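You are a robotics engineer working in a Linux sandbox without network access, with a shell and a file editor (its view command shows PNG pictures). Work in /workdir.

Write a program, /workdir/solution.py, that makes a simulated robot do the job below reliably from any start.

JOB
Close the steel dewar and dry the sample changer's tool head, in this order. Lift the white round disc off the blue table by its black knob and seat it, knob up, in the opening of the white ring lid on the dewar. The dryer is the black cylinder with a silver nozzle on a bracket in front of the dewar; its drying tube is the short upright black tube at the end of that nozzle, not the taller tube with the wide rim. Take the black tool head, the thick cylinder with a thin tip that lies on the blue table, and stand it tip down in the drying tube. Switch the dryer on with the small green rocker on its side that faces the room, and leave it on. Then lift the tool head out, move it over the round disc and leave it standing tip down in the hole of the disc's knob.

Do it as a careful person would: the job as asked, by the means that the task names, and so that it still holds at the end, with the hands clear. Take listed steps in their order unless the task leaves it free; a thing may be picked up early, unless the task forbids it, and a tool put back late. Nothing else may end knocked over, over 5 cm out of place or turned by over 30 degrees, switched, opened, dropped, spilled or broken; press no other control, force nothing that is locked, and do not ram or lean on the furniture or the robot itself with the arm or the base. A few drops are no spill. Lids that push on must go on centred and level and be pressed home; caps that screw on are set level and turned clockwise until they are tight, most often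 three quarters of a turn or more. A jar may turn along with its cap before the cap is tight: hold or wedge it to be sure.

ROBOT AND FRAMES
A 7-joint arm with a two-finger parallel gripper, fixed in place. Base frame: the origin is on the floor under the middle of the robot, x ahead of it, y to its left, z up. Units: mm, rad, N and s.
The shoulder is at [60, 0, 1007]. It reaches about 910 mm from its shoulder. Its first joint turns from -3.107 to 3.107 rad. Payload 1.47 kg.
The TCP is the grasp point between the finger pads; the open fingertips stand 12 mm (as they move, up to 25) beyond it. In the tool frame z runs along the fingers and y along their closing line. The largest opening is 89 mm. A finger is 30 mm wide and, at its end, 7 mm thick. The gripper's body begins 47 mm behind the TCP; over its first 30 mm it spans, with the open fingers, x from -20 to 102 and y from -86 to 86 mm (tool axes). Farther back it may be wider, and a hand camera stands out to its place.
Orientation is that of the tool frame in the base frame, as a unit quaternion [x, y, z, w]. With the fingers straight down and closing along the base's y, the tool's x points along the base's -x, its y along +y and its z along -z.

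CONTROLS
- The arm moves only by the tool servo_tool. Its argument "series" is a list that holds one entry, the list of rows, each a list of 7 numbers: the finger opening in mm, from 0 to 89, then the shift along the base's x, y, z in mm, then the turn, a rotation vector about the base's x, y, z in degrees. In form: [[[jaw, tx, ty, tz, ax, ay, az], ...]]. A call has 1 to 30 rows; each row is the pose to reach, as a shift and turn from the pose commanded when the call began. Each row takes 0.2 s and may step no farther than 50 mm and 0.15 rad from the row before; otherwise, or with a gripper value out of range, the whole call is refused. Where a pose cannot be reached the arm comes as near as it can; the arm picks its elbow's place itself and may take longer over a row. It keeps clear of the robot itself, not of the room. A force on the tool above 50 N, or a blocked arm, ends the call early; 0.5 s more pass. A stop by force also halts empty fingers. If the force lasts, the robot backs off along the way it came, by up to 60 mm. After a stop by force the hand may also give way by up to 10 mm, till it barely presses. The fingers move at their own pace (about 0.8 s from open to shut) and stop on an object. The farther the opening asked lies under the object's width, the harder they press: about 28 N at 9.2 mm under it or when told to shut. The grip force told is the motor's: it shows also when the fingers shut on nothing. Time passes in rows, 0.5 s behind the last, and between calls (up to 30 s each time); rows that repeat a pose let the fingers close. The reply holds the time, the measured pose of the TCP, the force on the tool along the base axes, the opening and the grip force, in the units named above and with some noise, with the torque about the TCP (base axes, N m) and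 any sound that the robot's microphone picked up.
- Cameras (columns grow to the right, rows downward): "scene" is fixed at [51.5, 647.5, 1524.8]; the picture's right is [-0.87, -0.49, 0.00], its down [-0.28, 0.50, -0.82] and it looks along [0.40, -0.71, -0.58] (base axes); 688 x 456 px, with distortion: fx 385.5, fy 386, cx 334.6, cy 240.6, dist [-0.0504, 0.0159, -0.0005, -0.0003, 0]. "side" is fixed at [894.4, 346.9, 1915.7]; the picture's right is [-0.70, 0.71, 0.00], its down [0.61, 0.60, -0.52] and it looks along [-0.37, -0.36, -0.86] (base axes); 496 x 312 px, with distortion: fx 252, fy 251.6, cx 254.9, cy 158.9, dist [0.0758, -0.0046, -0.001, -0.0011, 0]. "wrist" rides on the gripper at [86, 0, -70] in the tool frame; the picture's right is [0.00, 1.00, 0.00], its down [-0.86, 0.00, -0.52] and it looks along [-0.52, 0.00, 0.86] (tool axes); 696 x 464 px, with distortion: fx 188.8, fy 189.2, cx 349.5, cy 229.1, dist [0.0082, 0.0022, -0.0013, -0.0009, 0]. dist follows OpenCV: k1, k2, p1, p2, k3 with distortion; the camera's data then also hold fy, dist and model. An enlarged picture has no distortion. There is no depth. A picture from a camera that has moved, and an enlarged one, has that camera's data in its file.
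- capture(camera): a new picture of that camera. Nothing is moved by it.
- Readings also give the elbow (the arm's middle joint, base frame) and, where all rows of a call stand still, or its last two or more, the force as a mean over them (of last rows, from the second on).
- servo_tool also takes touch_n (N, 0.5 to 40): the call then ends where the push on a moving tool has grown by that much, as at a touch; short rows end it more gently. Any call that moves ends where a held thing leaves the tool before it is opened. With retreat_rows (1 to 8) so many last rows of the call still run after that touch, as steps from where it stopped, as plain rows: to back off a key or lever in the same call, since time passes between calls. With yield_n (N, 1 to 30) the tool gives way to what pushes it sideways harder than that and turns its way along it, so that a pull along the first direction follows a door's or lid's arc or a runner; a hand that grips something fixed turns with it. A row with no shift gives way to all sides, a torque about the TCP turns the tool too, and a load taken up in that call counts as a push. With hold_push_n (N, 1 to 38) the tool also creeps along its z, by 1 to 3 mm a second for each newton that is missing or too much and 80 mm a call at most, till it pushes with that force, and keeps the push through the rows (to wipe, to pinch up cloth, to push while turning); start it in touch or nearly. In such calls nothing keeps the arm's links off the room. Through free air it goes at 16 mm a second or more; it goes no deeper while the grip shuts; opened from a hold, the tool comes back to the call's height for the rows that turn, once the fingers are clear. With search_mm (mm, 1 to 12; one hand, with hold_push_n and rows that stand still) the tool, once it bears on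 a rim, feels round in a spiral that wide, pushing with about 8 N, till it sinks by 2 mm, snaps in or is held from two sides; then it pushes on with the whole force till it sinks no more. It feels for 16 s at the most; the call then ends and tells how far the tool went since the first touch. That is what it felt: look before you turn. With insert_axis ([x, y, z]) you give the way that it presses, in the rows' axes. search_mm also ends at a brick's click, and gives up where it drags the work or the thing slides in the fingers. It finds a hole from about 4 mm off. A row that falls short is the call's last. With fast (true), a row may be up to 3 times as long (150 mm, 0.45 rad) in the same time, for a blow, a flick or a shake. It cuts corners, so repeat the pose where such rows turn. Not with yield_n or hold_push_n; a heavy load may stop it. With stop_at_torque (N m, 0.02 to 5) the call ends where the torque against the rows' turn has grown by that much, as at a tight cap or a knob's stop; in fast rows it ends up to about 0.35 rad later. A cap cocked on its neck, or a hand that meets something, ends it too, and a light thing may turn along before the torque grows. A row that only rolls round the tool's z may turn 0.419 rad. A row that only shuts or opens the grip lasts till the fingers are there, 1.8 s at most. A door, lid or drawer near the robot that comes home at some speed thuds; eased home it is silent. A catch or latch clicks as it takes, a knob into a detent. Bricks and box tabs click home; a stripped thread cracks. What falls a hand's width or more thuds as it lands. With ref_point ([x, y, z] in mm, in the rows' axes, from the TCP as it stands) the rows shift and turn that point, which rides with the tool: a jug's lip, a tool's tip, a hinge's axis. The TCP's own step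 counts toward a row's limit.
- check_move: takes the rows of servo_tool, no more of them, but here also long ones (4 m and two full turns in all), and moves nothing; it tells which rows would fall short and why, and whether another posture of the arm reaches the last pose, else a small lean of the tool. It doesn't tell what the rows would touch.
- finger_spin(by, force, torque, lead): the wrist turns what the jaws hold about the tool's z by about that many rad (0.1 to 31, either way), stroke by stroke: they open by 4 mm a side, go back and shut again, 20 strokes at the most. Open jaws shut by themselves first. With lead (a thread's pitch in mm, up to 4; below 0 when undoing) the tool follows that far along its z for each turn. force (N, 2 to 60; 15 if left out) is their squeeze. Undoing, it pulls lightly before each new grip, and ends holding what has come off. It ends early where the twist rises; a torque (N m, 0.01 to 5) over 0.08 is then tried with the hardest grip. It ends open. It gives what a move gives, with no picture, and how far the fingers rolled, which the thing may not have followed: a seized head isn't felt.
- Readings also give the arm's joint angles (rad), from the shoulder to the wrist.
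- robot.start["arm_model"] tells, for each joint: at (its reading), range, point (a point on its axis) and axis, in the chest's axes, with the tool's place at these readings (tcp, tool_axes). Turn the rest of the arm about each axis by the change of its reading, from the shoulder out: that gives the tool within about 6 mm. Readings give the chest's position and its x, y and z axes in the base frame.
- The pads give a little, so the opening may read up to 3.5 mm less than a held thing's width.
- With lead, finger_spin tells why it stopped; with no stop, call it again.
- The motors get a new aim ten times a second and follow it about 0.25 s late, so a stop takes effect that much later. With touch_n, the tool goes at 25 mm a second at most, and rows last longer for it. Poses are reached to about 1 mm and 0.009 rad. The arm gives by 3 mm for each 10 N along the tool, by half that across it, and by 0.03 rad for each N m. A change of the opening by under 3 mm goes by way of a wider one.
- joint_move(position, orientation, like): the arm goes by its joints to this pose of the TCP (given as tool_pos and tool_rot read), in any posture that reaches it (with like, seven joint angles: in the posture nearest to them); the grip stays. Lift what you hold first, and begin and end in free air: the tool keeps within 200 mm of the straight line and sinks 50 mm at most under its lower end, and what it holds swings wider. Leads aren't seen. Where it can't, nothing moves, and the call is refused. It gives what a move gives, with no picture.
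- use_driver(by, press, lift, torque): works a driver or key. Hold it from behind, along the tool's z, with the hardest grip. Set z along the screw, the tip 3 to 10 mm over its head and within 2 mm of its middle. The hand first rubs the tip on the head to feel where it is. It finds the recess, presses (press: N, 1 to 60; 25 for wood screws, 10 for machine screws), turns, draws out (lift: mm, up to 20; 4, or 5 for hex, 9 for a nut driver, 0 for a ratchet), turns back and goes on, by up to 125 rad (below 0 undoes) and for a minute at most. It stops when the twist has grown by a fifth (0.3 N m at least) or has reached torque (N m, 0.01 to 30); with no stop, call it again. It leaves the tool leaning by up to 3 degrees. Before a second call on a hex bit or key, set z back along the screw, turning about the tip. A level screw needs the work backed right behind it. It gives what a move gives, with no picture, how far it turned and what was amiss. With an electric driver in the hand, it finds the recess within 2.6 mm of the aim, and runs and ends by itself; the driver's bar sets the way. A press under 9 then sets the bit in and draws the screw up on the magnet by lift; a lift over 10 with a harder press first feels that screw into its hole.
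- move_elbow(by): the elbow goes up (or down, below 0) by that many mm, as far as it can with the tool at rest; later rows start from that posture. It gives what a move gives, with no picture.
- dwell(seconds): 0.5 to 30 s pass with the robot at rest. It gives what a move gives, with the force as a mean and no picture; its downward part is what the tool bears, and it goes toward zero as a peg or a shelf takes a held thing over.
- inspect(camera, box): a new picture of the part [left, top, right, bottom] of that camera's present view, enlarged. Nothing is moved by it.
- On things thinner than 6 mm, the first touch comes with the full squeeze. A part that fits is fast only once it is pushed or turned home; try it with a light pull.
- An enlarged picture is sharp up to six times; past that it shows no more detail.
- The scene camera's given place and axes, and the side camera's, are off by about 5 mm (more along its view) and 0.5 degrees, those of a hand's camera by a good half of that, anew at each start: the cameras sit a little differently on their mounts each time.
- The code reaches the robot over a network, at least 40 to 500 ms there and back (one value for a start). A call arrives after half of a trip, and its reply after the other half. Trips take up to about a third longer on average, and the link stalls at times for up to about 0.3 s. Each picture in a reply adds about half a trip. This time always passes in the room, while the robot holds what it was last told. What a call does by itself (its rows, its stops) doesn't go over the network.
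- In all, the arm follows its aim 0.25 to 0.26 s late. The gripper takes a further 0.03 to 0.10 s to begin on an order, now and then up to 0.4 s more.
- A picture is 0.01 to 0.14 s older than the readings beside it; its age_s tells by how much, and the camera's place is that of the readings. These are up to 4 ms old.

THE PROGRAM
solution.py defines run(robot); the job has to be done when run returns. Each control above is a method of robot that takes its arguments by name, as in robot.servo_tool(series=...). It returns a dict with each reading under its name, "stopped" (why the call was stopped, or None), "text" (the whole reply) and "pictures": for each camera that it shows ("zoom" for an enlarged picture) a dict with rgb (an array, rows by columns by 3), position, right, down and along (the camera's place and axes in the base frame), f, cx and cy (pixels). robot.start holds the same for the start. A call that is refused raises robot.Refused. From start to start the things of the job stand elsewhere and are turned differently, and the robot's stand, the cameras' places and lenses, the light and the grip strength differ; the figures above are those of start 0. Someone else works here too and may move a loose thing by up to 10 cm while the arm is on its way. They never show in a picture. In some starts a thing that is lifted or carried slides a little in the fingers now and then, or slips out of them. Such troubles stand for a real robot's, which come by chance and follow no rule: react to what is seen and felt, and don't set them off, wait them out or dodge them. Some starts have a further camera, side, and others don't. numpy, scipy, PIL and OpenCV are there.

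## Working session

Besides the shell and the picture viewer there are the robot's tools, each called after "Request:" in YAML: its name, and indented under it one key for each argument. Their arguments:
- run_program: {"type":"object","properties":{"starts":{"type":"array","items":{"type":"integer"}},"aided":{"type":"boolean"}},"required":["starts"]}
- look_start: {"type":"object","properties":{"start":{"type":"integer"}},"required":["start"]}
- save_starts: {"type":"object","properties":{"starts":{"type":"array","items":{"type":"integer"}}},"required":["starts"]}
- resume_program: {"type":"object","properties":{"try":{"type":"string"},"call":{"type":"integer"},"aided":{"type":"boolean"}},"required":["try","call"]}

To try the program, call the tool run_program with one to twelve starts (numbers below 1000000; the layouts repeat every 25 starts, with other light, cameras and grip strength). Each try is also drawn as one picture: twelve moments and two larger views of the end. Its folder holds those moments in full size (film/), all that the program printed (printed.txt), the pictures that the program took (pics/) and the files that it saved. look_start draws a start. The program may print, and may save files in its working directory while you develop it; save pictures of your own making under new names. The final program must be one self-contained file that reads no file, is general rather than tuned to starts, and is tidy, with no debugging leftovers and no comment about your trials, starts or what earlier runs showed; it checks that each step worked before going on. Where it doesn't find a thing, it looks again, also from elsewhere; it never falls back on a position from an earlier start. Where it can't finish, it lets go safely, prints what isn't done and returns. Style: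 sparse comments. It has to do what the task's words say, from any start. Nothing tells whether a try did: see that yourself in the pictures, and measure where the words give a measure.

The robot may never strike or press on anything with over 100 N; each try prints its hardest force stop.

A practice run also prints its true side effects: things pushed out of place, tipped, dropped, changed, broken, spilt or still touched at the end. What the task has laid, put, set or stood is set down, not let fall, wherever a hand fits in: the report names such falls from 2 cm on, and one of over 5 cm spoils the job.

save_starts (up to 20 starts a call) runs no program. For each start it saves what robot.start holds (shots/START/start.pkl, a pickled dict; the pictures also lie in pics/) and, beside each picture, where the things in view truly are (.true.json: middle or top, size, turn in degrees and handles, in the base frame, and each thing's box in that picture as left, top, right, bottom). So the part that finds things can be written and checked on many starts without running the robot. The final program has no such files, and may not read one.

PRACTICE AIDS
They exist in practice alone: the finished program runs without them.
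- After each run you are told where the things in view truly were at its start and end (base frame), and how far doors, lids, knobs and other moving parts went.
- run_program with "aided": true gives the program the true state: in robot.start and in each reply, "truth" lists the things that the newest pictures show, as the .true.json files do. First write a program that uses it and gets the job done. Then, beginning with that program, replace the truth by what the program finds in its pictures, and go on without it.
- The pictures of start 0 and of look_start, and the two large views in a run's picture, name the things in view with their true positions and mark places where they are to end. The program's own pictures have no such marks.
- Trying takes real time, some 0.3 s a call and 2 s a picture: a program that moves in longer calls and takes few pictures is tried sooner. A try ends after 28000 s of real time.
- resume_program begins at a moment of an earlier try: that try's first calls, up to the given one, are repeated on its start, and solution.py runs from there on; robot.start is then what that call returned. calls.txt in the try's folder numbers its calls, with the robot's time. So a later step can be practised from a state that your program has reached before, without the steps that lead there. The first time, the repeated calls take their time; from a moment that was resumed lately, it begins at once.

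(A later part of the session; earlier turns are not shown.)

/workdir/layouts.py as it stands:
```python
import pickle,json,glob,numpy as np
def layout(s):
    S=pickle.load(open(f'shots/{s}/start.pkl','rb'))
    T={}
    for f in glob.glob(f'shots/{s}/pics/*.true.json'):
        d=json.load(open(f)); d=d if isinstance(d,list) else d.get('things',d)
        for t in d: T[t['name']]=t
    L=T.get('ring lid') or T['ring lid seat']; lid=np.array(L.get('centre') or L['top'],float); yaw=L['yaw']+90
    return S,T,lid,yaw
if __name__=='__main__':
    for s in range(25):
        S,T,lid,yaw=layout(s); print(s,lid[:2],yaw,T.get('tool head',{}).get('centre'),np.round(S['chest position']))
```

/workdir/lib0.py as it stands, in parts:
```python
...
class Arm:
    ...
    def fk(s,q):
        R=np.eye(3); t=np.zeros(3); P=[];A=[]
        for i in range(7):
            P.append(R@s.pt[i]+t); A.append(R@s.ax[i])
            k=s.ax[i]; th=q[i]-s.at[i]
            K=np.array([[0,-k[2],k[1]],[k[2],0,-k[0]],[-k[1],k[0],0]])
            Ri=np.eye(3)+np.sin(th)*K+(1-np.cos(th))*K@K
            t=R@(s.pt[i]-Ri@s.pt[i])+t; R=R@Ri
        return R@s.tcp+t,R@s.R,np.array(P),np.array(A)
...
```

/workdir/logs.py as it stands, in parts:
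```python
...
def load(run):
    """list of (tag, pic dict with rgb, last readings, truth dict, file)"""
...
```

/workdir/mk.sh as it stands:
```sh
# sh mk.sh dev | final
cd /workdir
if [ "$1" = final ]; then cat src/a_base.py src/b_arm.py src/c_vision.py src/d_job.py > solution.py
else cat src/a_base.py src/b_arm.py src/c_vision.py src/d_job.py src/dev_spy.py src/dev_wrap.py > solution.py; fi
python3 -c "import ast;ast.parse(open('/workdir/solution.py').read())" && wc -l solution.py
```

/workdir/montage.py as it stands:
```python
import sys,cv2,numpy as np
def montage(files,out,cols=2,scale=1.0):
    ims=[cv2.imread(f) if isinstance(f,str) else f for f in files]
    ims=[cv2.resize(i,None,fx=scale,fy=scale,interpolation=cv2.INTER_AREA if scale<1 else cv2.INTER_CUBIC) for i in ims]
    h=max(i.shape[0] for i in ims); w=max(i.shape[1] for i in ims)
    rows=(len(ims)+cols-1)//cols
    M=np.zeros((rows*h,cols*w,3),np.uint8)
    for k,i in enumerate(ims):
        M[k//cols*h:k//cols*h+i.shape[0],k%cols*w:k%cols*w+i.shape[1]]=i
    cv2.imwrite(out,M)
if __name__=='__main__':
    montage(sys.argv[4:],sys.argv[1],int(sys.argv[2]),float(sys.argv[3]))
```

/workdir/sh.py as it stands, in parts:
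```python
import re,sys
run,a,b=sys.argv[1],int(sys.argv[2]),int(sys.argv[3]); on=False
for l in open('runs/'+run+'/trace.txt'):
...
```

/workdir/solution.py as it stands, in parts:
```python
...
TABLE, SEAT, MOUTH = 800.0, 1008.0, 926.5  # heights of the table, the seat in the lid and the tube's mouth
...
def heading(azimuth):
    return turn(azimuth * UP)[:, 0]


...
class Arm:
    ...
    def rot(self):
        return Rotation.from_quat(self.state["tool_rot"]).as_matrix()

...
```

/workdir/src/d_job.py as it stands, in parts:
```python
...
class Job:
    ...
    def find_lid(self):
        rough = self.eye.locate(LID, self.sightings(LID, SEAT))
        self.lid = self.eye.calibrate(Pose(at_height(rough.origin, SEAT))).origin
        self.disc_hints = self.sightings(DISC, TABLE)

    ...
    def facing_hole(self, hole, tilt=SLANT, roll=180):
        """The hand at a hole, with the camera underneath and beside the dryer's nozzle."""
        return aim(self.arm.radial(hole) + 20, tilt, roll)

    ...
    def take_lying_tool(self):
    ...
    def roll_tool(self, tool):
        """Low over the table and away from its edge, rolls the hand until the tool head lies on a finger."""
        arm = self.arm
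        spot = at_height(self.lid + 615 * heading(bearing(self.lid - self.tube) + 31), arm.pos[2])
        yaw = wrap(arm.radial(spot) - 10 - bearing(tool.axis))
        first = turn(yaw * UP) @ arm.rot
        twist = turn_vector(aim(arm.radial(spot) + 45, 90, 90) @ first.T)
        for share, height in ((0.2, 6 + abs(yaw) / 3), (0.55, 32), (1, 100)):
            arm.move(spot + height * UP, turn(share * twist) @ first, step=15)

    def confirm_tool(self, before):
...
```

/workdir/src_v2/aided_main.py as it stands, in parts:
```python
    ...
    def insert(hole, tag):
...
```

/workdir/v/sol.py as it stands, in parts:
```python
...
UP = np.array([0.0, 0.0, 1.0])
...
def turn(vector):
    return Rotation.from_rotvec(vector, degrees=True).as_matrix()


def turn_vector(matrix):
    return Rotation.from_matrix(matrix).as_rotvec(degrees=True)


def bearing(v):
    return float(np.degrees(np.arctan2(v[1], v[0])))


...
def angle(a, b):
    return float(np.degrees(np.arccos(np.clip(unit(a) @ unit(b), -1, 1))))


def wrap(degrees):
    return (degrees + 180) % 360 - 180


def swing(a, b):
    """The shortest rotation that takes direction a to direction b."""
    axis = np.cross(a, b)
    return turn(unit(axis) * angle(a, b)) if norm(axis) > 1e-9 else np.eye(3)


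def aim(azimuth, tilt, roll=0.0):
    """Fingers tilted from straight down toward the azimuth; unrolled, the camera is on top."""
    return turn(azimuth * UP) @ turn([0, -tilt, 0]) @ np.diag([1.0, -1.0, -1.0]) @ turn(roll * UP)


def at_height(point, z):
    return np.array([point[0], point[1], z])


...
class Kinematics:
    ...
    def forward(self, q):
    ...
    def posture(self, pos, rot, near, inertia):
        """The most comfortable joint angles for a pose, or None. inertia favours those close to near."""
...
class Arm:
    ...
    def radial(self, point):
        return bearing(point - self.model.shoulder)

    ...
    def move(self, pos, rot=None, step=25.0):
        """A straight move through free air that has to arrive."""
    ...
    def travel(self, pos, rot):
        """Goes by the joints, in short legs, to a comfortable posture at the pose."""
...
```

```bash
cd /workdir; cat src/exp13.py; for r in 037_start11 037_start12 037_start22 037_start24 038_start24 036_start24; do echo == $r; head -c 1500 runs/$r/printed.txt; done
```

```text
SAVE_PICS = True
def _run(robot):
    job = Job(robot); arm = job.arm; T = robot.truth; eye = job.eye
    job.find_lid()
    job.along_table = bearing(job.disc_hints[0].origin - job.lid)
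    job.along_table = 90 + 45 * round((job.along_table - 90) / 45)
    def look():
        robot.tag = 'held'
        o = robot.inspect(camera='wrist', box=[200, 150, 500, 400])
        t = {t['name']: t for t in o['truth']}.get('tool head')
        return '(%.0f,%.0f,t%d,o%.0f)' % (*((np.array(t['centre']) - arm.pos) @ arm.rot)[[0, 2]], t['tilt'], arm.opening) if t else '?'
    out = []
    try:
        tool = eye.locate(TOOL, [lying(job.lid + 600 * heading(job.along_table))])
        rot = aim(bearing(tool.axis), -7, 180)
        rot = arm.leaned(tool.at(-76) + 50 * UP, rot)
        arm.go(arm.within_reach(tool.at(-76) + 90 * UP, rot), rot)
        robot.capture(camera='wrist')
        tool = eye.measure(TOOL, tool, half=9) or tool
        grasp = tool.at(-76) - 5 * rot[:, 2]
        arm.grip(60)
        arm.move(grasp + 45 * UP, rot)
        arm.line(grasp, step=10, touch=5)
        robot.capture(camera='wrist')
        arm.grip(SHUT); out.append(look())
        arm.move(arm.pos + 15 * UP, step=5); out.append(look())
        away = heading(job.along_table - 90)
        a, b = (at_height(job.lid + d * heading(job.along_table) + 0 * away, 950) for d in (700, 400))
        a[2] = b[2] = 1075
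        az = arm.radial(arm.pos)
        arm.travel(arm.pos + 55 * UP, aim(az, 45, -90))
        arm.travel(arm.pos + 75 * UP, aim(az, 90)); arm.move(at_height(arm.pos, 1075)); out.append(look())
        robot.capture(camera='wrist')
        rot = aim(az, 90)
        for k in range(8):
            for p in (b, a, b, a): arm.travel(p, aim(arm.radial(p), 90))
            out.append(look())
    except Trouble as e:
        out.append('LOST ' + str(e)[:60])
    print('grip', max(e['out'].get('gripper_force', 0) for e in robot.log), *out)
== 037_start11
grip 28.6 (-29,3,t83,o29) (-29,6,t86,o29) (-29,13,t0,o29) (-30,13,t0,o29) (-29,13,t0,o29) (-29,13,t0,o29) (-28,12,t3,o29) (-29,12,t3,o29) (-30,14,t0,o29) (-29,15,t0,o29) (-30,14,t0,o29)
== 037_start12
grip 28.5 (-28,5,t83,o29) (-29,6,t83,o29) (-18,-14,t27,o29) (-18,-14,t27,o29) (-18,-14,t26,o29) LOST a move was stopped: the held thing left the tool; the comman
== 037_start22
grip 28.2 (-29,3,t83,o29) (-28,4,t83,o29) LOST a move was stopped: the held thing left the tool; the comman
== 037_start24
grip 28.7 (-29,2,t83,o29) (-29,3,t83,o29) (-29,11,t1,o29) (-29,8,t0,o29) (-30,3,t0,o29) (-29,5,t0,o29) (-29,6,t0,o29) (-30,12,t1,o29) (-30,13,t0,o29) (-30,14,t0,o29) (-29,14,t0,o29)
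== 038_start24
60 True [699.1 499.9 889.6] 60.0 [-0.19, -0.08, 0.42] [-0.03, 0.0, 0.04] [ 0.92  0.94 -0.38  1.24 -1.24  0.23 -1.4 ]
70 True [701.  499.8 909.1] 69.8 [0.3, 0.09, 0.0] [-0.01, 0.03, 0.03] [ 1.07  0.98 -0.61  1.23 -1.58  0.21 -0.92]
80 True [699.9 502.  927.2] 80.2 [0.15, -0.2, 0.48] [0.0, 0.02, 0.02] [ 1.18  1.01 -0.72  1.25 -1.87  0.33 -0.53]
90 True [699.9 499.6 941.1] 89.7 [0.44, 0.04, 1.96] [-0.04, 0.15, -0.05] [ 1.1   0.94 -0.5   1.33 -2.16  0.63 -0.41]
3.17 times
== 036_start24
grip 27.9 (-29,2,t83,o29) (-29,3,t83,o29) (-30,4,t2,o29) LOST a move was stopped: stopped in row 7: the arm was blocked; t
```

```bash
cd /workdir; python3 - <<'E'
def sub(f,a,b):
    s=open(f).read(); assert s.count(a)==1,(f,a,s.count(a)); open(f,'w').write(s.replace(a,b))
D='src/d_job.py'
sub(D,'''        twist = turn_vector(aim(arm.radial(spot) + 45, 90, 90) @ first.T)
        for share, height in ((0.2, 6 + abs(yaw) / 3), (0.55, 32), (1, 100)):
            arm.move(spot + height * UP, turn(share * twist) @ first, step=15)
''','''        last = self.facing_hole(spot, 90, 90)
        arm.move(spot + (6 + abs(yaw) / 3) * UP, turn(0.15 * turn_vector(last @ first.T)) @ first, step=15)
        arm.travel(spot + 100 * UP, last)
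''')
E
sh mk.sh final; cp solution.py v/sol.py
cat > t35.py <<'E'
import sys,numpy as np
sys.path.insert(0,'v'); from sol import *
from layouts import layout
np.set_printoptions(precision=2,suppress=True,linewidth=220)
SIDE=float(sys.argv[1])
for s in (0,1,3,4,8,15,19,20):
    S,T,lid,yaw=layout(s); K=Kinematics(S)
    W=lambda u,v,z: at_height(lid+turn(yaw*UP)@[u,v,0],z)
    St=lambda p: np.round(at_height(turn(-yaw*UP)@(p-lid),p[2]))
    rad=lambda p: bearing(p-K.shoulder)
    a=aim(32+yaw,83)[:,2]; g=W(-27,640,822)-20*a
    for lean in range(20):
        r=swing(-UP,aim(rad(g),lean)[:,2])@aim(32+yaw,13); q=K.posture(g+30*UP,r,np.zeros(7))
        if q is not None and q[3]>0.7: break
    g=g-6*r[:,2]; ah=r.T@a
    spot=W(10,615,g[2]+8); y=wrap(rad(spot)-10-32-yaw); first=turn(y*UP)@r; last=aim(rad(spot)+SIDE,90,90)
    rA=turn(0.15*turn_vector(last@first.T))@first; qA=K.posture(spot+(6+abs(y)/3)*UP,rA,q)
    qC=K.posture(spot+100*UP,last,qA)
    pts=np.array([[105,45,-85],[105,-45,-85],[102,21,-47],[102,-21,-47],[0,86,-47],[0,-86,-47],[15,21.5,25],[15,-21.5,25],[-15,21.5,25],[-15,-21.5,25]])
    F=[K.forward(qA+(qC-qA)*k) for k in np.linspace(0,1,7)]
    print(s,'yaw %.0f'%y,qA,qC)
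    print('    hand',np.round([(p+pts@r.T)[:,2].min() for p,r,_,_ in F]),'tool',np.round([min((p+6*r[:,2]-72*r@ah)[2]-28,(p+6*r[:,2]+112*r@ah)[2]-6) for p,r,_,_ in F]),'tilt',np.round([angle(r[:,2],-UP) for p,r,_,_ in F]),'pitch',np.round([angle(r@ah,-UP) for p,r,_,_ in F]))
    print('    tcp',*[St(f[0]) for f in F[::2]],'j6',St(F[-1][2][5]),'elbow',St(F[-1][2][3]))
E
python3 t35.py 20
```

```text
871 solution.py
0 yaw -10 [0.52 0.84 0.03 1.27 0.19 0.67 0.14] [ 0.4   0.65  0.06  1.76  2.54  0.91 -1.21]
    hand [815. 807. 815. 823. 830. 842. 852.] tool [816. 816. 823. 846. 869. 893. 910.] tilt [22. 30. 43. 57. 71. 82. 90.] pitch [88. 83. 82. 84. 87. 89. 90.]
    tcp [ 10. 615. 848.] [-43. 647. 849.] [-41. 664. 895.] [ 10. 615. 938.] j6 [-162.  436. 1009.] elbow [-419.  305. 1210.]
1 yaw -7 [0.57 0.97 0.02 1.04 0.17 0.77 0.16] [ 0.45  0.73  0.08  1.62  2.52  0.85 -1.18]
    hand [814. 811. 824. 831. 838. 848. 852.] tool [815. 819. 833. 854. 878. 898. 910.] tilt [22. 31. 45. 60. 73. 83. 90.] pitch [88. 84. 84. 87. 89. 91. 90.]
    tcp [ 10. 615. 846.] [-42. 655. 859.] [-37. 666. 907.] [ 10. 615. 938.] j6 [-154.  428. 1009.] elbow [-411.  274. 1191.]
3 yaw 3 [1.52 0.96 0.02 1.08 0.17 0.75 0.16] [ 1.4   0.72  0.07  1.64  2.52  0.86 -1.19]
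    hand [813. 809. 821. 829. 836. 846. 852.] tool [814. 818. 831. 852. 876. 897. 910.] tilt [22. 31. 45. 59. 73. 83. 90.] pitch [88. 84. 84. 86. 89. 90. 90.]
    tcp [ 10. 615. 845.] [-47. 644. 856.] [-45. 657. 904.] [ 10. 615. 938.] j6 [-122.  404. 1009.] elbow [-350.  212. 1194.]
4 yaw 0 [1.46 1.15 0.06 0.75 0.11 0.84 0.2 ] [ 1.36  0.83  0.09  1.43  2.48  0.78 -1.14]
    hand [811. 813. 831. 838. 846. 852. 852.] tool [814. 821. 839. 862. 884. 902. 910.] tilt [24. 34. 48. 62. 75. 85. 90.] pitch [88. 85. 86. 89. 91. 92. 90.]
    tcp [ 10. 615. 844.] [-44. 657. 866.] [-37. 665. 916.] [ 10. 615. 938.] j6 [-134.  412. 1007.] elbow [-379.  217. 1166.]
8 yaw -7 [ 0.59  0.18  0.02  2.33  0.44  0.29 -0.1 ] [ 0.36  0.1   0.01  2.62  2.52  1.22 -1.33]
    hand [814. 787. 780. 793. 801. 823. 852.] tool [816. 786. 768. 781. 820. 874. 910.] tilt [22. 23. 34. 49. 64. 78. 90.] pitch [88. 78. 72. 72. 76. 82. 90.]
    tcp [ 10. 615. 847.] [-68. 604. 813.] [-76. 644. 857.] [ 10. 615. 938.] j6 [-147.  424. 1012.] elbow [-344.  347. 1293.]
15 yaw 3 [1.51 0.68 0.03 1.57 0.23 0.55 0.1 ] [ 1.39  0.52  0.04  1.97  2.55  0.99 -1.25]
    hand [813. 798. 801. 810. 818. 834. 852.] tool [814. 805. 803. 823. 858. 886. 910.] tilt [22. 28. 40. 54. 68. 80. 90.] pitch [88. 82. 79. 80. 83. 87. 90.]
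    tcp [ 10. 615. 845.] [-52. 621. 835.] [-59. 644. 880.] [ 10. 615. 938.] j6 [-118.  403. 1010.] elbow [-331.  237. 1235.]
19 yaw 0 [ 0.73  0.17  0.01  2.36  0.46  0.28 -0.12] [ 0.49  0.08  0.01  2.65  2.51  1.23 -1.33]
    hand [812. 785. 778. 791. 800. 822. 852.] tool [813. 784. 766. 779. 818. 873. 910.] tilt [22. 23. 34. 49. 63. 77. 90.] pitch [88. 78. 72. 71. 75. 82. 90.]
    tcp [ 10. 615. 844.] [-66. 593. 811.] [-79. 631. 855.] [ 10. 615. 938.] j6 [-120.  404. 1012.] elbow [-302.  304. 1295.]
20 yaw -6 [1.37 0.83 0.03 1.29 0.19 0.66 0.14] [ 1.25  0.64  0.06  1.77  2.54  0.91 -1.21]
    hand [814. 805. 813. 821. 828. 841. 852.] tool [815. 815. 821. 844. 868. 892. 910.] tilt [22. 30. 43. 57. 71. 82. 90.] pitch [88. 83. 82. 83. 86. 89. 90.]
    tcp [ 10. 615. 846.] [-46. 642. 848.] [-45. 659. 894.] [ 10. 615. 938.] j6 [-149.  424. 1009.] elbow [-395.  276. 1211.]
```

```bash
cd /workdir; cat > t35.py <<'E'
import sys,numpy as np
sys.path.insert(0,'v'); from sol import *
from layouts import layout
np.set_printoptions(precision=2,suppress=True,linewidth=220)
SIDE=float(sys.argv[1]); LEGS=eval(sys.argv[2])
for s in (0,3,4,8,15,19):
    S,T,lid,yaw=layout(s); K=Kinematics(S)
    W=lambda u,v,z: at_height(lid+turn(yaw*UP)@[u,v,0],z)
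    St=lambda p: np.round(at_height(turn(-yaw*UP)@(p-lid),p[2]))
    rad=lambda p: bearing(p-K.shoulder)
    a=aim(32+yaw,83)[:,2]; g=W(-27,640,822)-20*a
    for lean in range(20):
        r=swing(-UP,aim(rad(g),lean)[:,2])@aim(32+yaw,13); q=K.posture(g+30*UP,r,np.zeros(7))
        if q is not None and q[3]>0.7: break
    g=g-6*r[:,2]; ah=r.T@a
    spot=W(10,615,g[2]+8); y=wrap(rad(spot)-10-32-yaw); first=turn(y*UP)@r; last=aim(rad(spot)+SIDE,90,90)
    pts=np.array([[105,45,-85],[105,-45,-85],[102,21,-47],[102,-21,-47],[0,86,-47],[0,-86,-47],[15,21.5,25],[15,-21.5,25],[-15,21.5,25],[-15,-21.5,25]])
    print(s)
    for i,(share,h) in enumerate(LEGS):
        r1=turn(share*turn_vector(last@first.T))@first; q1=K.posture(spot+h*UP,r1,q)
        F=[K.forward(q+(q1-q)*k) for k in np.linspace(0,1,7)]; q=q1
        if i: print('   ',q,'hand %.0f tool %.0f tilt %.0f'%(min((p+pts@r.T)[:,2].min() for p,r,_,_ in F),min(min((p+6*r[:,2]-72*r@ah)[2]-28,(p+6*r[:,2]+112*r@ah)[2]-6) for p,r,_,_ in F),angle(r1[:,2],-UP)),'mid',St(F[3][0]),'j6',St(F[-1][2][5]),'elbow',St(F[-1][2][3]))
E
python3 t35.py 35 "[(0.15,6),(0.35,18),(0.6,42),(1,100)]"
```

```text
0
    [ 0.43  0.8   0.08  1.39  0.69  0.58 -0.21] hand 812 tool 815 tilt 36 mid [  8. 619. 850.] j6 [-115.  485. 1041.] elbow [-397.  325. 1174.]
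    [ 0.36  0.75  0.1   1.48  1.38  0.63 -0.65] hand 821 tool 823 tilt 57 mid [  6. 616. 865.] j6 [-115.  452. 1037.] elbow [-399.  308. 1186.]
    [ 0.29  0.73  0.09  1.64  2.13  1.03 -0.98] hand 828 tool 846 tilt 90 mid [ -4. 625. 898.] j6 [-125.  404. 1001.] elbow [-397.  289. 1191.]
3
    [ 1.44  0.89  0.08  1.23  0.63  0.63 -0.14] hand 812 tool 815 tilt 36 mid [  7. 619. 850.] j6 [ -83.  457. 1038.] elbow [-332.  237. 1151.]
    [ 1.37  0.83  0.11  1.36  1.31  0.63 -0.57] hand 821 tool 823 tilt 57 mid [  6. 617. 866.] j6 [ -80.  426. 1032.] elbow [-329.  219. 1166.]
    [ 1.3   0.8   0.11  1.52  2.11  0.99 -0.94] hand 829 tool 846 tilt 90 mid [ -6. 622. 898.] j6 [ -79.  380. 1000.] elbow [-325.  201. 1174.]
4
    [ 1.4   1.05  0.09  0.98  0.56  0.67 -0.07] hand 811 tool 815 tilt 38 mid [  6. 622. 850.] j6 [ -94.  453. 1029.] elbow [-361.  239. 1109.]
    [ 1.33  0.97  0.13  1.14  1.21  0.63 -0.47] hand 820 tool 824 tilt 58 mid [  6. 618. 867.] j6 [ -94.  425. 1021.] elbow [-359.  222. 1130.]
    [ 1.26  0.92  0.13  1.31  2.06  0.92 -0.87] hand 829 tool 847 tilt 90 mid [ -4. 622. 899.] j6 [-93. 385. 996.] elbow [-355.  203. 1143.]
8
    [ 0.52  0.17  0.02  2.31  1.21  0.43 -0.74] hand 812 tool 815 tilt 36 mid [  8. 612. 848.] j6 [-101.  511. 1065.] elbow [-333.  369. 1287.]
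    [ 0.38  0.14  0.01  2.36  1.7   0.74 -1.08] hand 820 tool 823 tilt 57 mid [  3. 613. 860.] j6 [ -87.  457. 1060.] elbow [-332.  354. 1289.]
    [ 0.22  0.19  0.02  2.5   2.11  1.33 -1.19] hand 829 tool 846 tilt 90 mid [ -2. 625. 898.] j6 [-102.  393. 1009.] elbow [-314.  342. 1284.]
15
    [ 1.43  0.64  0.08  1.64  0.81  0.51 -0.33] hand 812 tool 815 tilt 36 mid [  7. 618. 850.] j6 [ -85.  469. 1047.] elbow [-315.  260. 1210.]
    [ 1.36  0.61  0.08  1.7   1.5   0.65 -0.78] hand 821 tool 823 tilt 57 mid [  5. 613. 863.] j6 [ -73.  434. 1044.] elbow [-313.  244. 1218.]
    [ 1.27  0.6   0.07  1.86  2.16  1.11 -1.04] hand 828 tool 846 tilt 90 mid [ -6. 622. 898.] j6 [ -72.  379. 1004.] elbow [-304.  227. 1219.]
19
    [ 0.66  0.15  0.02  2.34  1.23  0.43 -0.76] hand 812 tool 815 tilt 36 mid [  9. 611. 848.] j6 [ -85.  498. 1066.] elbow [-295.  327. 1289.]
    [ 0.52  0.12  0.01  2.39  1.71  0.74 -1.09] hand 820 tool 823 tilt 57 mid [  3. 612. 860.] j6 [ -64.  445. 1060.] elbow [-292.  312. 1291.]
    [ 0.34  0.18  0.02  2.53  2.1   1.33 -1.2 ] hand 829 tool 846 tilt 90 mid [ -3. 624. 899.] j6 [ -71.  380. 1009.] elbow [-272.  304. 1286.]
```

```bash
cd /workdir; python3 - <<'E'
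def sub(f,a,b):
    s=open(f).read(); assert s.count(a)==1,(f,a,s.count(a)); open(f,'w').write(s.replace(a,b))
D='src/d_job.py'
sub(D,'''        last = self.facing_hole(spot, 90, 90)
        arm.move(spot + (6 + abs(yaw) / 3) * UP, turn(0.15 * turn_vector(last @ first.T)) @ first, step=15)
        arm.travel(spot + 100 * UP, last)
''','''        twist = turn_vector(aim(arm.radial(spot) + 35, 90, 90) @ first.T)
        arm.move(spot + (6 + abs(yaw) / 3) * UP, turn(0.15 * twist) @ first, step=15)
        for share, height in ((0.35, 18), (0.6, 42), (1, 100)):
            arm.travel(spot + height * UP, turn(share * twist) @ first)
''')
E
cat > src/exp15.py <<'E'

def _run(robot):
    job = Job(robot); arm = job.arm; T = robot.truth; eye = job.eye
    job.find_lid()
    job.along_table = bearing(job.disc_hints[0].origin - job.lid)
    job.along_table = 90 + 45 * round((job.along_table - 90) / 45)
    job.tube = at_height(job.lid + turn((job.along_table - 90) * UP) @ [-244, -386, 0], MOUTH)
    out = []
    def look(tag=''):
        robot.tag = 'held'
        o = robot.inspect(camera='wrist', box=[200, 150, 500, 400])
        t = {t['name']: t for t in o['truth']}.get('tool head')
        out.append(tag + ('(%.0f,%.0f,t%d)' % (*((np.array(t['centre']) - arm.pos) @ arm.rot)[[0, 2]], t['tilt']) if t else '?'))
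    def after(obj, name, tag):
        f = getattr(obj, name)
        def g(*a, **k):
            r = f(*a, **k)
            if arm.holding: look(tag)
            return r
        setattr(obj, name, g)
    after(arm, 'line', 'L'); after(arm, '_leg', 'J'); after(arm, 'grip', 'G')
    try:
        job.take_lying_tool()
        a, b = (at_height(job.lid + d * heading(job.along_table), 1100) for d in (700, 400))
        out.append('|')
        for k in range(5):
            for p in (b, a): arm.travel(p, job.facing_hole(p, 90, 90))
    except Trouble as e:
        out.append('LOST ' + str(e)[:60])
    print('grip', max(e['out'].get('gripper_force', 0) for e in robot.log), *out)
E
sh mk.sh dev; cat src/exp15.py >> solution.py
```

```text
939 solution.py
```

Request:
run_program:
  starts: [3,19,10,24,12,22]
  aided: true

```text
start 3: the program ran to its end; ended at 94 s after 47 calls; force stops 0; side effects: tool head on the floor; picture: runs/043_start3/film.png
truly, at the start (base frame, mm): round disc middle [284.0, 557.0, 815.0], turned -121.0 degrees; ring lid seat top [493.0, 326.0, 1008.0], turned -45.0 degrees; tool head middle [21.0, 760.0, 825.0], turned -45.0 degrees; drying tube top [593.0, -119.0, 882.0], turned -45.0 degrees; dryer switch middle [456.0, -36.0, 863.0], turned to 12.0 degrees (shut 12.0, open -12.0); disc port top [284.0, 557.0, 786.0], turned -121.0 degrees; ring lid middle [493.0, 326.0, 1005.0], turned -45.0 degrees
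truly, at the end (base frame, mm): round disc middle [284.0, 557.0, 815.0], turned -121.0 degrees; ring lid seat top [493.0, 326.0, 1008.0], turned -45.0 degrees; tool head middle [-204.0, 335.0, 25.0], turned -55.0 degrees; drying tube top [593.0, -119.0, 882.0], turned -45.0 degrees; dryer switch middle [456.0, -36.0, 863.0], turned to 12.0 degrees (shut 12.0, open -12.0); disc port top [284.0, 557.0, 786.0], turned -121.0 degrees; right shutter lamp middle [371.0, 688.0, 885.0], turned -45.0 degrees; x-ray lamp middle [328.0, 752.0, 885.0], turned -45.0 degrees; left shutter lamp middle [300.0, 833.0, 885.0], turned -45.0 degrees; spot lamp lead middle [452.0, 607.0, 883.0]; left mirror knob middle [373.0, 886.0, 1039.0], turned to 0.0 degrees (shut -150.0, open 150.0); small spot lamp middle [504.0, 624.0, 943.0], turned -45.0 degrees; right mirror knob middle [529.0, 737.0, 1033.0], turned to 40.0 degrees (shut -150.0, open 150.0); lamp lead middle [390.0, 765.0, 809.0]; lamp lead middle [366.0, 818.0, 809.0]; ring lid middle [493.0, 326.0, 1005.0], turned -45.0 degrees
truly, parts that move: dryer switch turns from 12 (shut) to -12 (open) degrees: 12 at the start, 12 to 12 on the way, 12 at the end; yellow cable tag turns from -70 (shut) to 70 (open) degrees: 0 at the start, 0 to 0 on the way, 0 at the end; right mirror knob turns from -150 (shut) to 150 (open) degrees: 40 at the start, 40 to 40 on the way, 40 at the end; left mirror knob turns from -150 (shut) to 150 (open) degrees: 0 at the start, 0 to 0 on the way, 0 at the end; scan button slides from 0 (shut) to 3 (open) mm: -0 at the start, -0 to -0 on the way, -0 at the end
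grip 28.4 G(20,9,t83) L(20,10,t83) L(21,9,t86) J(20,9,t90) J(20,9,t92) J(20,9,t90) | J(22,12,t90) J(19,11,t90) J(21,12,t90) J(20,12,t90) J(20,13,t90) J(21,12,t90) LOST a move was stopped: the held thing left the tool; the comman

start 19: the program ran to its end; ended at 91 s after 52 calls; force stops 0; side effects: tool head on the floor; picture: runs/043_start19/film.png
truly, at the start (base frame, mm): round disc middle [451.0, 119.0, 815.0], turned 174.0 degrees; ring lid seat top [429.0, -268.0, 1008.0], turned -90.0 degrees; tool head middle [402.0, 372.0, 825.0], turned -90.0 degrees; drying tube top [185.0, -654.0, 882.0], turned -90.0 degrees; dryer switch middle [147.0, -498.0, 863.0], turned to 12.0 degrees (shut 12.0, open -12.0); disc port top [451.0, 119.0, 786.0], turned 174.0 degrees; ring lid middle [429.0, -268.0, 1005.0], turned -90.0 degrees; green sample puck middle [495.0, -228.0, 862.0], turned -90.0 degrees; blue sample puck middle [465.0, -334.0, 862.0], turned -90.0 degrees; yellow cable tag middle [431.0, -98.0, 825.0], turned to 0.0 degrees (shut -70.0, open 70.0); small spot lamp middle [648.0, -66.0, 943.0], turned -90.0 degrees
truly, at the end (base frame, mm): round disc middle [451.0, 119.0, 815.0], turned 174.0 degrees; ring lid seat top [429.0, -268.0, 1008.0], turned -90.0 degrees; tool head middle [301.0, 170.0, 25.0], turned 138.0 degrees; drying tube top [185.0, -654.0, 882.0], turned -90.0 degrees; disc port top [451.0, 119.0, 786.0], turned 174.0 degrees; right shutter lamp middle [599.0, 74.0, 885.0], turned -90.0 degrees; x-ray lamp middle [614.0, 150.0, 885.0], turned -90.0 degrees; left shutter lamp middle [652.0, 227.0, 885.0], turned -90.0 degrees; spot lamp lead middle [599.0, -41.0, 883.0]; left mirror knob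 middle [740.0, 212.0, 1039.0], turned to 0.0 degrees (shut -150.0, open 150.0); small spot lamp middle [648.0, -66.0, 943.0], turned -90.0 degrees; right mirror knob middle [745.0, -4.0, 1033.0], turned to 40.0 degrees (shut -150.0, open 150.0); yellow cable tag middle [431.0, -98.0, 825.0], turned to 0.0 degrees (shut -70.0, open 70.0); lamp lead middle [666.0, 115.0, 809.0]; lamp lead middle [688.0, 169.0, 809.0]; ring lid middle [429.0, -268.0, 1005.0], turned -90.0 degrees
truly, parts that move: dryer switch turns from 12 (shut) to -12 (open) degrees: 12 at the start, 12 to 12 on the way, 12 at the end; yellow cable tag turns from -70 (shut) to 70 (open) degrees: 0 at the start, 0 to 0 on the way, 0 at the end; right mirror knob turns from -150 (shut) to 150 (open) degrees: 40 at the start, 40 to 40 on the way, 40 at the end; left mirror knob turns from -150 (shut) to 150 (open) degrees: 0 at the start, 0 to 0 on the way, 0 at the end; scan button slides from 0 (shut) to 3 (open) mm: -0 at the start, -0 to -0 on the way, -0 at the end
grip 24.3 G(19,10,t83) L(19,9,t83) L(19,10,t87) J(18,10,t90) J(18,10,t92) J(19,10,t90) | J(18,10,t90) J(18,10,t90) J(19,10,t90) J(19,9,t90) J(19,10,t90) J(18,10,t90) J(18,10,t90) J(20,15,t90) LOST a move was stopped: the held thing left the tool; the comman

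start 10: the program ran to its end; ended at 67 s after 31 calls; force stops 0; side effects: none; picture: runs/043_start10/film.png
truly, at the start (base frame, mm): round disc middle [679.0, 184.0, 815.0], turned 111.0 degrees; ring lid seat top [679.0, -168.0, 1008.0], turned -90.0 degrees; tool head middle [652.0, 472.0, 825.0], turned -90.0 degrees; drying tube top [435.0, -553.0, 882.0], turned -90.0 degrees; dryer switch middle [397.0, -397.0, 863.0], turned to 12.0 degrees (shut 12.0, open -12.0); disc port top [679.0, 184.0, 786.0], turned 111.0 degrees
truly, at the end (base frame, mm): round disc middle [679.0, 184.0, 815.0], turned 111.0 degrees; ring lid seat top [679.0, -168.0, 1008.0], turned -90.0 degrees; tool head middle [690.0, 543.0, 818.0], turned -83.0 degrees; drying tube top [435.0, -553.0, 882.0], turned -90.0 degrees; dryer switch middle [397.0, -397.0, 863.0], turned to 12.0 degrees (shut 12.0, open -12.0); disc port top [679.0, 184.0, 786.0], turned 111.0 degrees; left shutter lamp middle [902.0, 327.0, 885.0], turned -90.0 degrees; x-ray lamp middle [864.0, 250.0, 885.0], turned -90.0 degrees; right shutter lamp middle [849.0, 174.0, 885.0], turned -90.0 degrees; left mirror knob middle [990.0, 313.0, 1039.0], turned to 0.0 degrees (shut -150.0, open 150.0); scan button middle [1038.0, 650.0, 863.0], slid to -0.0 (shut 0.0, open 3.0)
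truly, parts that move: dryer switch turns from 12 (shut) to -12 (open) degrees: 12 at the start, 12 to 12 on the way, 12 at the end; right mirror knob turns from -150 (shut) to 150 (open) degrees: 40 at the start, 40 to 40 on the way, 40 at the end; left mirror knob turns from -150 (shut) to 150 (open) degrees: 0 at the start, 0 to 0 on the way, 0 at the end; scan button slides from 0 (shut) to 3 (open) mm: -0 at the start, -0 to -0 on the way, -0 at the end; yellow cable tag turns from -70 (shut) to 70 (open) degrees: 0 at the start, 0 to 0 on the way, 0 at the end
grip 21.3 G(19,9,t83) L(19,9,t83) L(5,26,t83) J(6,23,t94) LOST a move was stopped: the held thing left the tool; the comman

start 24: the program ran to its end; ended at 108 s after 55 calls; force stops 0; side effects: tool head is still touched; picture: runs/043_start24/film.png
truly, at the start (base frame, mm): round disc middle [612.0, 239.0, 815.0], turned -111.0 degrees; ring lid seat top [629.0, -168.0, 1008.0], turned -90.0 degrees; tool head middle [602.0, 472.0, 825.0], turned -90.0 degrees; drying tube top [385.0, -554.0, 882.0], turned -90.0 degrees; dryer switch middle [347.0, -398.0, 863.0], turned to 12.0 degrees (shut 12.0, open -12.0); disc port top [612.0, 239.0, 786.0], turned -111.0 degrees; ring lid middle [629.0, -168.0, 1005.0], turned -90.0 degrees
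truly, at the end (base frame, mm): round disc middle [612.0, 239.0, 815.0], turned -111.0 degrees; ring lid seat top [629.0, -168.0, 1008.0], turned -90.0 degrees; tool head middle [653.0, 538.0, 1100.0], turned 79.0 degrees; drying tube top [385.0, -554.0, 882.0], turned -90.0 degrees; dryer switch middle [347.0, -398.0, 863.0], turned to 12.0 degrees (shut 12.0, open -12.0); disc port top [612.0, 239.0, 786.0], turned -111.0 degrees; left shutter lamp middle [852.0, 327.0, 885.0], turned -90.0 degrees; left mirror knob middle [940.0, 312.0, 1039.0], turned to 0.0 degrees (shut -150.0, open 150.0); x-ray lamp middle [814.0, 250.0, 885.0], turned -90.0 degrees; right shutter lamp middle [799.0, 174.0, 885.0], turned -90.0 degrees; scan button middle [988.0, 650.0, 863.0], slid to -0.0 (shut 0.0, open 3.0)
truly, parts that move: dryer switch turns from 12 (shut) to -12 (open) degrees: 12 at the start, 12 to 12 on the way, 12 at the end; cream cable tag turns from -70 (shut) to 70 (open) degrees: -0 at the start, -0 to -0 on the way, -0 at the end; yellow cable tag turns from -70 (shut) to 70 (open) degrees: 0 at the start, 0 to 0 on the way, 0 at the end; right mirror knob turns from -150 (shut) to 150 (open) degrees: 40 at the start, 40 to 40 on the way, 40 at the end; left mirror knob turns from -150 (shut) to 150 (open) degrees: 0 at the start, 0 to 0 on the way, 0 at the end; scan button slides from 0 (shut) to 3 (open) mm: -0 at the start, -0 to -0 on the way, -0 at the end
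grip 28.5 G(20,10,t83) L(20,8,t83) L(20,10,t87) J(19,10,t90) J(19,10,t92) J(19,9,t90) | J(17,14,t90) J(17,13,t90) J(15,13,t90) J(17,13,t90) J(20,14,t90) J(20,14,t90) J(18,15,t90) J(20,15,t90) J(19,15,t90) J(19,16,t90)

start 12: the program ran to its end; ended at 91 s after 54 calls; force stops 0; side effects: tool head is still touched; picture: runs/043_start12/film.png
truly, at the start (base frame, mm): round disc middle [677.0, 153.0, 815.0], turned -31.0 degrees; ring lid seat top [679.0, -218.0, 1008.0], turned -90.0 degrees; tool head middle [652.0, 422.0, 825.0], turned -90.0 degrees; drying tube top [435.0, -604.0, 882.0], turned -90.0 degrees; disc port top [677.0, 153.0, 786.0], turned -31.0 degrees
truly, at the end (base frame, mm): round disc middle [677.0, 153.0, 815.0], turned -31.0 degrees; ring lid seat top [679.0, -218.0, 1008.0], turned -90.0 degrees; tool head middle [701.0, 484.0, 1101.0], turned 77.0 degrees; drying tube top [435.0, -604.0, 882.0], turned -90.0 degrees; disc port top [677.0, 153.0, 786.0], turned -31.0 degrees; left shutter lamp middle [902.0, 277.0, 885.0], turned -90.0 degrees; left mirror knob middle [990.0, 262.0, 1039.0], turned to 0.0 degrees (shut -150.0, open 150.0); x-ray lamp middle [864.0, 200.0, 885.0], turned -90.0 degrees; right shutter lamp middle [849.0, 123.0, 885.0], turned -90.0 degrees; scan button middle [1038.0, 600.0, 863.0], slid to -0.0 (shut 0.0, open 3.0)
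truly, parts that move: cream cable tag turns from -70 (shut) to 70 (open) degrees: -0 at the start, -0 to -0 on the way, -0 at the end; yellow cable tag turns from -70 (shut) to 70 (open) degrees: 0 at the start, 0 to 0 on the way, 0 at the end; dryer switch turns from 12 (shut) to -12 (open) degrees: 12 at the start, 12 to 12 on the way, 12 at the end; right mirror knob turns from -150 (shut) to 150 (open) degrees: 40 at the start, 40 to 40 on the way, 40 at the end; left mirror knob turns from -150 (shut) to 150 (open) degrees: 0 at the start, 0 to 0 on the way, 0 at the end; scan button slides from 0 (shut) to 3 (open) mm: -0 at the start, -0 to -0 on the way, -0 at the end
grip 28.2 G(19,9,t83) L(20,10,t83) L(19,10,t86) J(19,9,t90) J(19,10,t92) J(19,10,t90) | J(19,10,t90) J(18,10,t90) J(20,10,t90) J(18,10,t90) J(20,10,t90) J(19,9,t90) J(19,9,t90) J(18,13,t90) J(19,12,t90) J(18,12,t90)

start 22: the program ran to its end; ended at 89 s after 54 calls; force stops 0; side effects: tool head is still touched; picture: runs/043_start22/film.png
truly, at the start (base frame, mm): round disc middle [255.0, 583.0, 815.0], turned -31.0 degrees; ring lid seat top [528.0, 291.0, 1008.0], turned -45.0 degrees; tool head middle [56.0, 724.0, 825.0], turned -45.0 degrees; drying tube top [628.0, -154.0, 882.0], turned -45.0 degrees; dryer switch middle [491.0, -71.0, 863.0], turned to 12.0 degrees (shut 12.0, open -12.0); disc port top [255.0, 583.0, 786.0], turned -31.0 degrees; ring lid middle [528.0, 291.0, 1005.0], turned -45.0 degrees
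truly, at the end (base frame, mm): round disc middle [255.0, 583.0, 815.0], turned -31.0 degrees; ring lid seat top [528.0, 291.0, 1008.0], turned -45.0 degrees; tool head middle [27.0, 790.0, 1102.0], turned 127.0 degrees; drying tube top [628.0, -154.0, 882.0], turned -45.0 degrees; dryer switch middle [491.0, -71.0, 863.0], turned to 12.0 degrees (shut 12.0, open -12.0); disc port top [255.0, 583.0, 786.0], turned -31.0 degrees; left shutter lamp middle [336.0, 798.0, 885.0], turned -45.0 degrees; left mirror knob middle [408.0, 851.0, 1039.0], turned to 0.0 degrees (shut -150.0, open 150.0); x-ray lamp middle [363.0, 717.0, 885.0], turned -45.0 degrees; right shutter lamp middle [406.0, 652.0, 885.0], turned -45.0 degrees; scan button middle [203.0, 1123.0, 863.0], slid to -0.0 (shut 0.0, open 3.0)
truly, parts that move: dryer switch turns from 12 (shut) to -12 (open) degrees: 12 at the start, 12 to 12 on the way, 12 at the end; right mirror knob turns from -150 (shut) to 150 (open) degrees: 40 at the start, 40 to 40 on the way, 40 at the end; left mirror knob turns from -150 (shut) to 150 (open) degrees: 0 at the start, 0 to 0 on the way, 0 at the end; scan button slides from 0 (shut) to 3 (open) mm: -0 at the start, -0 to -0 on the way, -0 at the end; yellow cable tag turns from -70 (shut) to 70 (open) degrees: 0 at the start, 0 to 0 on the way, 0 at the end
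grip 28.4 G(19,9,t83) L(19,9,t83) L(20,9,t86) J(19,9,t90) J(20,10,t92) J(20,9,t90) | J(19,9,t90) J(19,9,t90) J(19,9,t90) J(19,9,t90) J(18,12,t90) J(18,12,t90) J(19,12,t90) J(-10,7,t108) J(-7,6,t90) J(-6,6,t90)
```

```bash
cd /workdir; python3 - <<'E'
import pickle
for r in ('043_start3','043_start19','043_start10','043_start22'):
    L=pickle.load(open(f'runs/{r}/log.pkl','rb')); print('==',r)
    M=[(i,e) for i,e in enumerate(L) if 'tool_pos' in e['out'] and e['call']!='inspect']
    for i,e in M[-6:]:
        o=e['out']; print(i,e['call'],o['t'],o['tool_pos'],o['ft_force'],o['opening'],o['gripper_force'],(o.get('stopped') or '')[:40],[l for l in o.get('text','').splitlines() if l.startswith('heard')])
E
python3 montage.py v/m.png 4 0.6 $(ls runs/043_start19/film/* | tail -8) ; ls runs/043_start19/film
```

```text
== 043_start3
37 joint_move 78.5 [-1.9, 822.6, 1100.1] [0.4, -0.4, -4.1] 28.9 28.2  []
39 joint_move 81.4 [209.8, 609.8, 1099.9] [0.0, 0.0, -4.2] 28.9 28.2  []
41 joint_move 84.4 [-2.6, 822.1, 1100.3] [-0.2, 0.9, -4.6] 28.9 28.0  []
43 joint_move 87.3 [210.1, 609.2, 1099.8] [-0.4, -0.3, -3.9] 28.9 28.1  []
45 joint_move 91.0 [-1.9, 821.7, 1100.6] [-0.3, -0.4, -4.0] 28.9 28.1  []
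47 joint_move 94.3 [210.4, 609.4, 1101.9] [-0.3, 0.1, 0.1] 0.3 19.4 the held thing left the tool; the comman ['heard: thud, thud']
== 043_start19
42 joint_move 75.5 [429.2, 432.2, 1100.2] [-0.3, 0.3, -3.4] 29.1 23.8  []
44 joint_move 78.8 [429.0, 132.6, 1099.7] [0.9, -0.1, -4.2] 29.1 24.1  []
46 joint_move 81.9 [429.6, 432.3, 1099.9] [0.8, 0.7, -3.6] 29.1 23.3  []
48 joint_move 85.0 [428.7, 132.4, 1100.4] [-0.1, -1.0, -3.3] 29.1 23.6  []
50 joint_move 88.3 [429.0, 431.1, 1100.0] [0.5, 0.0, -4.1] 29.1 23.9  []
52 joint_move 91.2 [429.6, 131.0, 1101.7] [-0.8, 0.0, -0.1] 0.0 16.0 the held thing left the tool; the comman ['heard: thud, thud, thud']
== 043_start10
22 servo_tool 55.8 [635.0, 460.6, 830.0] [-0.1, 0.3, -0.1] 29.1 21.2  []
24 servo_tool 57.3 [635.3, 460.2, 837.9] [-0.2, -0.4, -4.3] 29.1 20.3  []
26 dwell 59.0 [635.4, 460.3, 838.1] [0.3, 0.3, -3.7] 29.1 20.4  []
27 servo_tool 61.4 [695.0, 447.7, 847.4] [0.0, -0.6, 0.1] 29.8 21.3  []
29 joint_move 63.6 [692.7, 447.7, 855.6] [-0.3, 0.3, -3.5] 29.8 21.3  []
31 joint_move 66.7 [693.7, 447.0, 881.2] [0.6, -0.2, 0.3] 0.0 17.1 the held thing left the tool; the comman []
== 043_start22
43 joint_move 76.0 [245.1, 574.3, 1099.3] [-0.4, 0.2, -4.9] 29.1 28.1  []
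45 joint_move 78.2 [32.7, 787.2, 1099.9] [0.4, 0.0, -3.7] 29.1 27.7  []
47 joint_move 80.3 [245.6, 574.6, 1100.1] [-0.4, 0.3, -3.7] 29.1 28.3  []
49 joint_move 83.3 [33.5, 786.2, 1100.2] [-0.9, 0.3, -3.8] 40.4 3.2  []
51 joint_move 85.6 [245.9, 573.9, 1100.8] [-0.5, 0.4, -4.8] 29.2 27.5  []
53 joint_move 88.7 [34.7, 786.1, 1101.1] [0.0, 0.6, -3.9] 29.2 28.1  []
00_0s.png
01_8s.png
02_23s.png
03_30s.png
04_39s.png
05_51s.png
06_56s.png
07_68s.png
08_73s.png
09_79s.png
10_91s.png
11_91s.png
```

```bash
cd /workdir; python3 - <<'E'
s=open('src/exp15.py').read()
s=s.replace("""'(%.0f,%.0f,t%d)' % (*((np.array(t['centre']) - arm.pos) @ arm.rot)[[0, 2]], t['tilt'])""","""'(%.0f,%.0f,t%d,y%d,o%.0f,f%.0f)' % (*((np.array(t['centre']) - arm.pos) @ arm.rot)[[0, 2]], t['tilt'], wrap(t['yaw'] - bearing(arm.rot[:, 2])), arm.opening, arm.state['gripper_force'])""")
s=s.replace("""    after(arm, 'line', 'L'); after(arm, '_leg', 'J'); after(arm, 'grip', 'G')
    try:
        job.take_lying_tool()
""","""    try:
        job.take_lying_tool()
        after(arm, '_leg', '')
        arm.travel(at_height(arm.pos, 950), job.facing_hole(arm.pos, TILT))
""")
s=s.replace("job.facing_hole(p, 90, 90)","job.facing_hole(p, TILT)").replace("range(5)","range(7)").replace("def _run","TILT = 95\ndef _run")
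s=s.replace("""*out)""","""*[b if k == 0 or max(abs(np.subtract(*[eval(re.sub('[tyof]', '', c)) for c in (a, b)])) - [2, 2, 2, 8, 2, 5]) > 0 else '.' for k, (a, b) in enumerate(zip(out[:1] + out, out)) if b[0] == '(' and a[0] == '('], out[-1])""").replace("        out.append('|')\n","")
open('src/exp16.py','w').write("\nimport re"+s)
E
sh mk.sh dev; cat src/exp16.py >> solution.py
```

```text
939 solution.py
```

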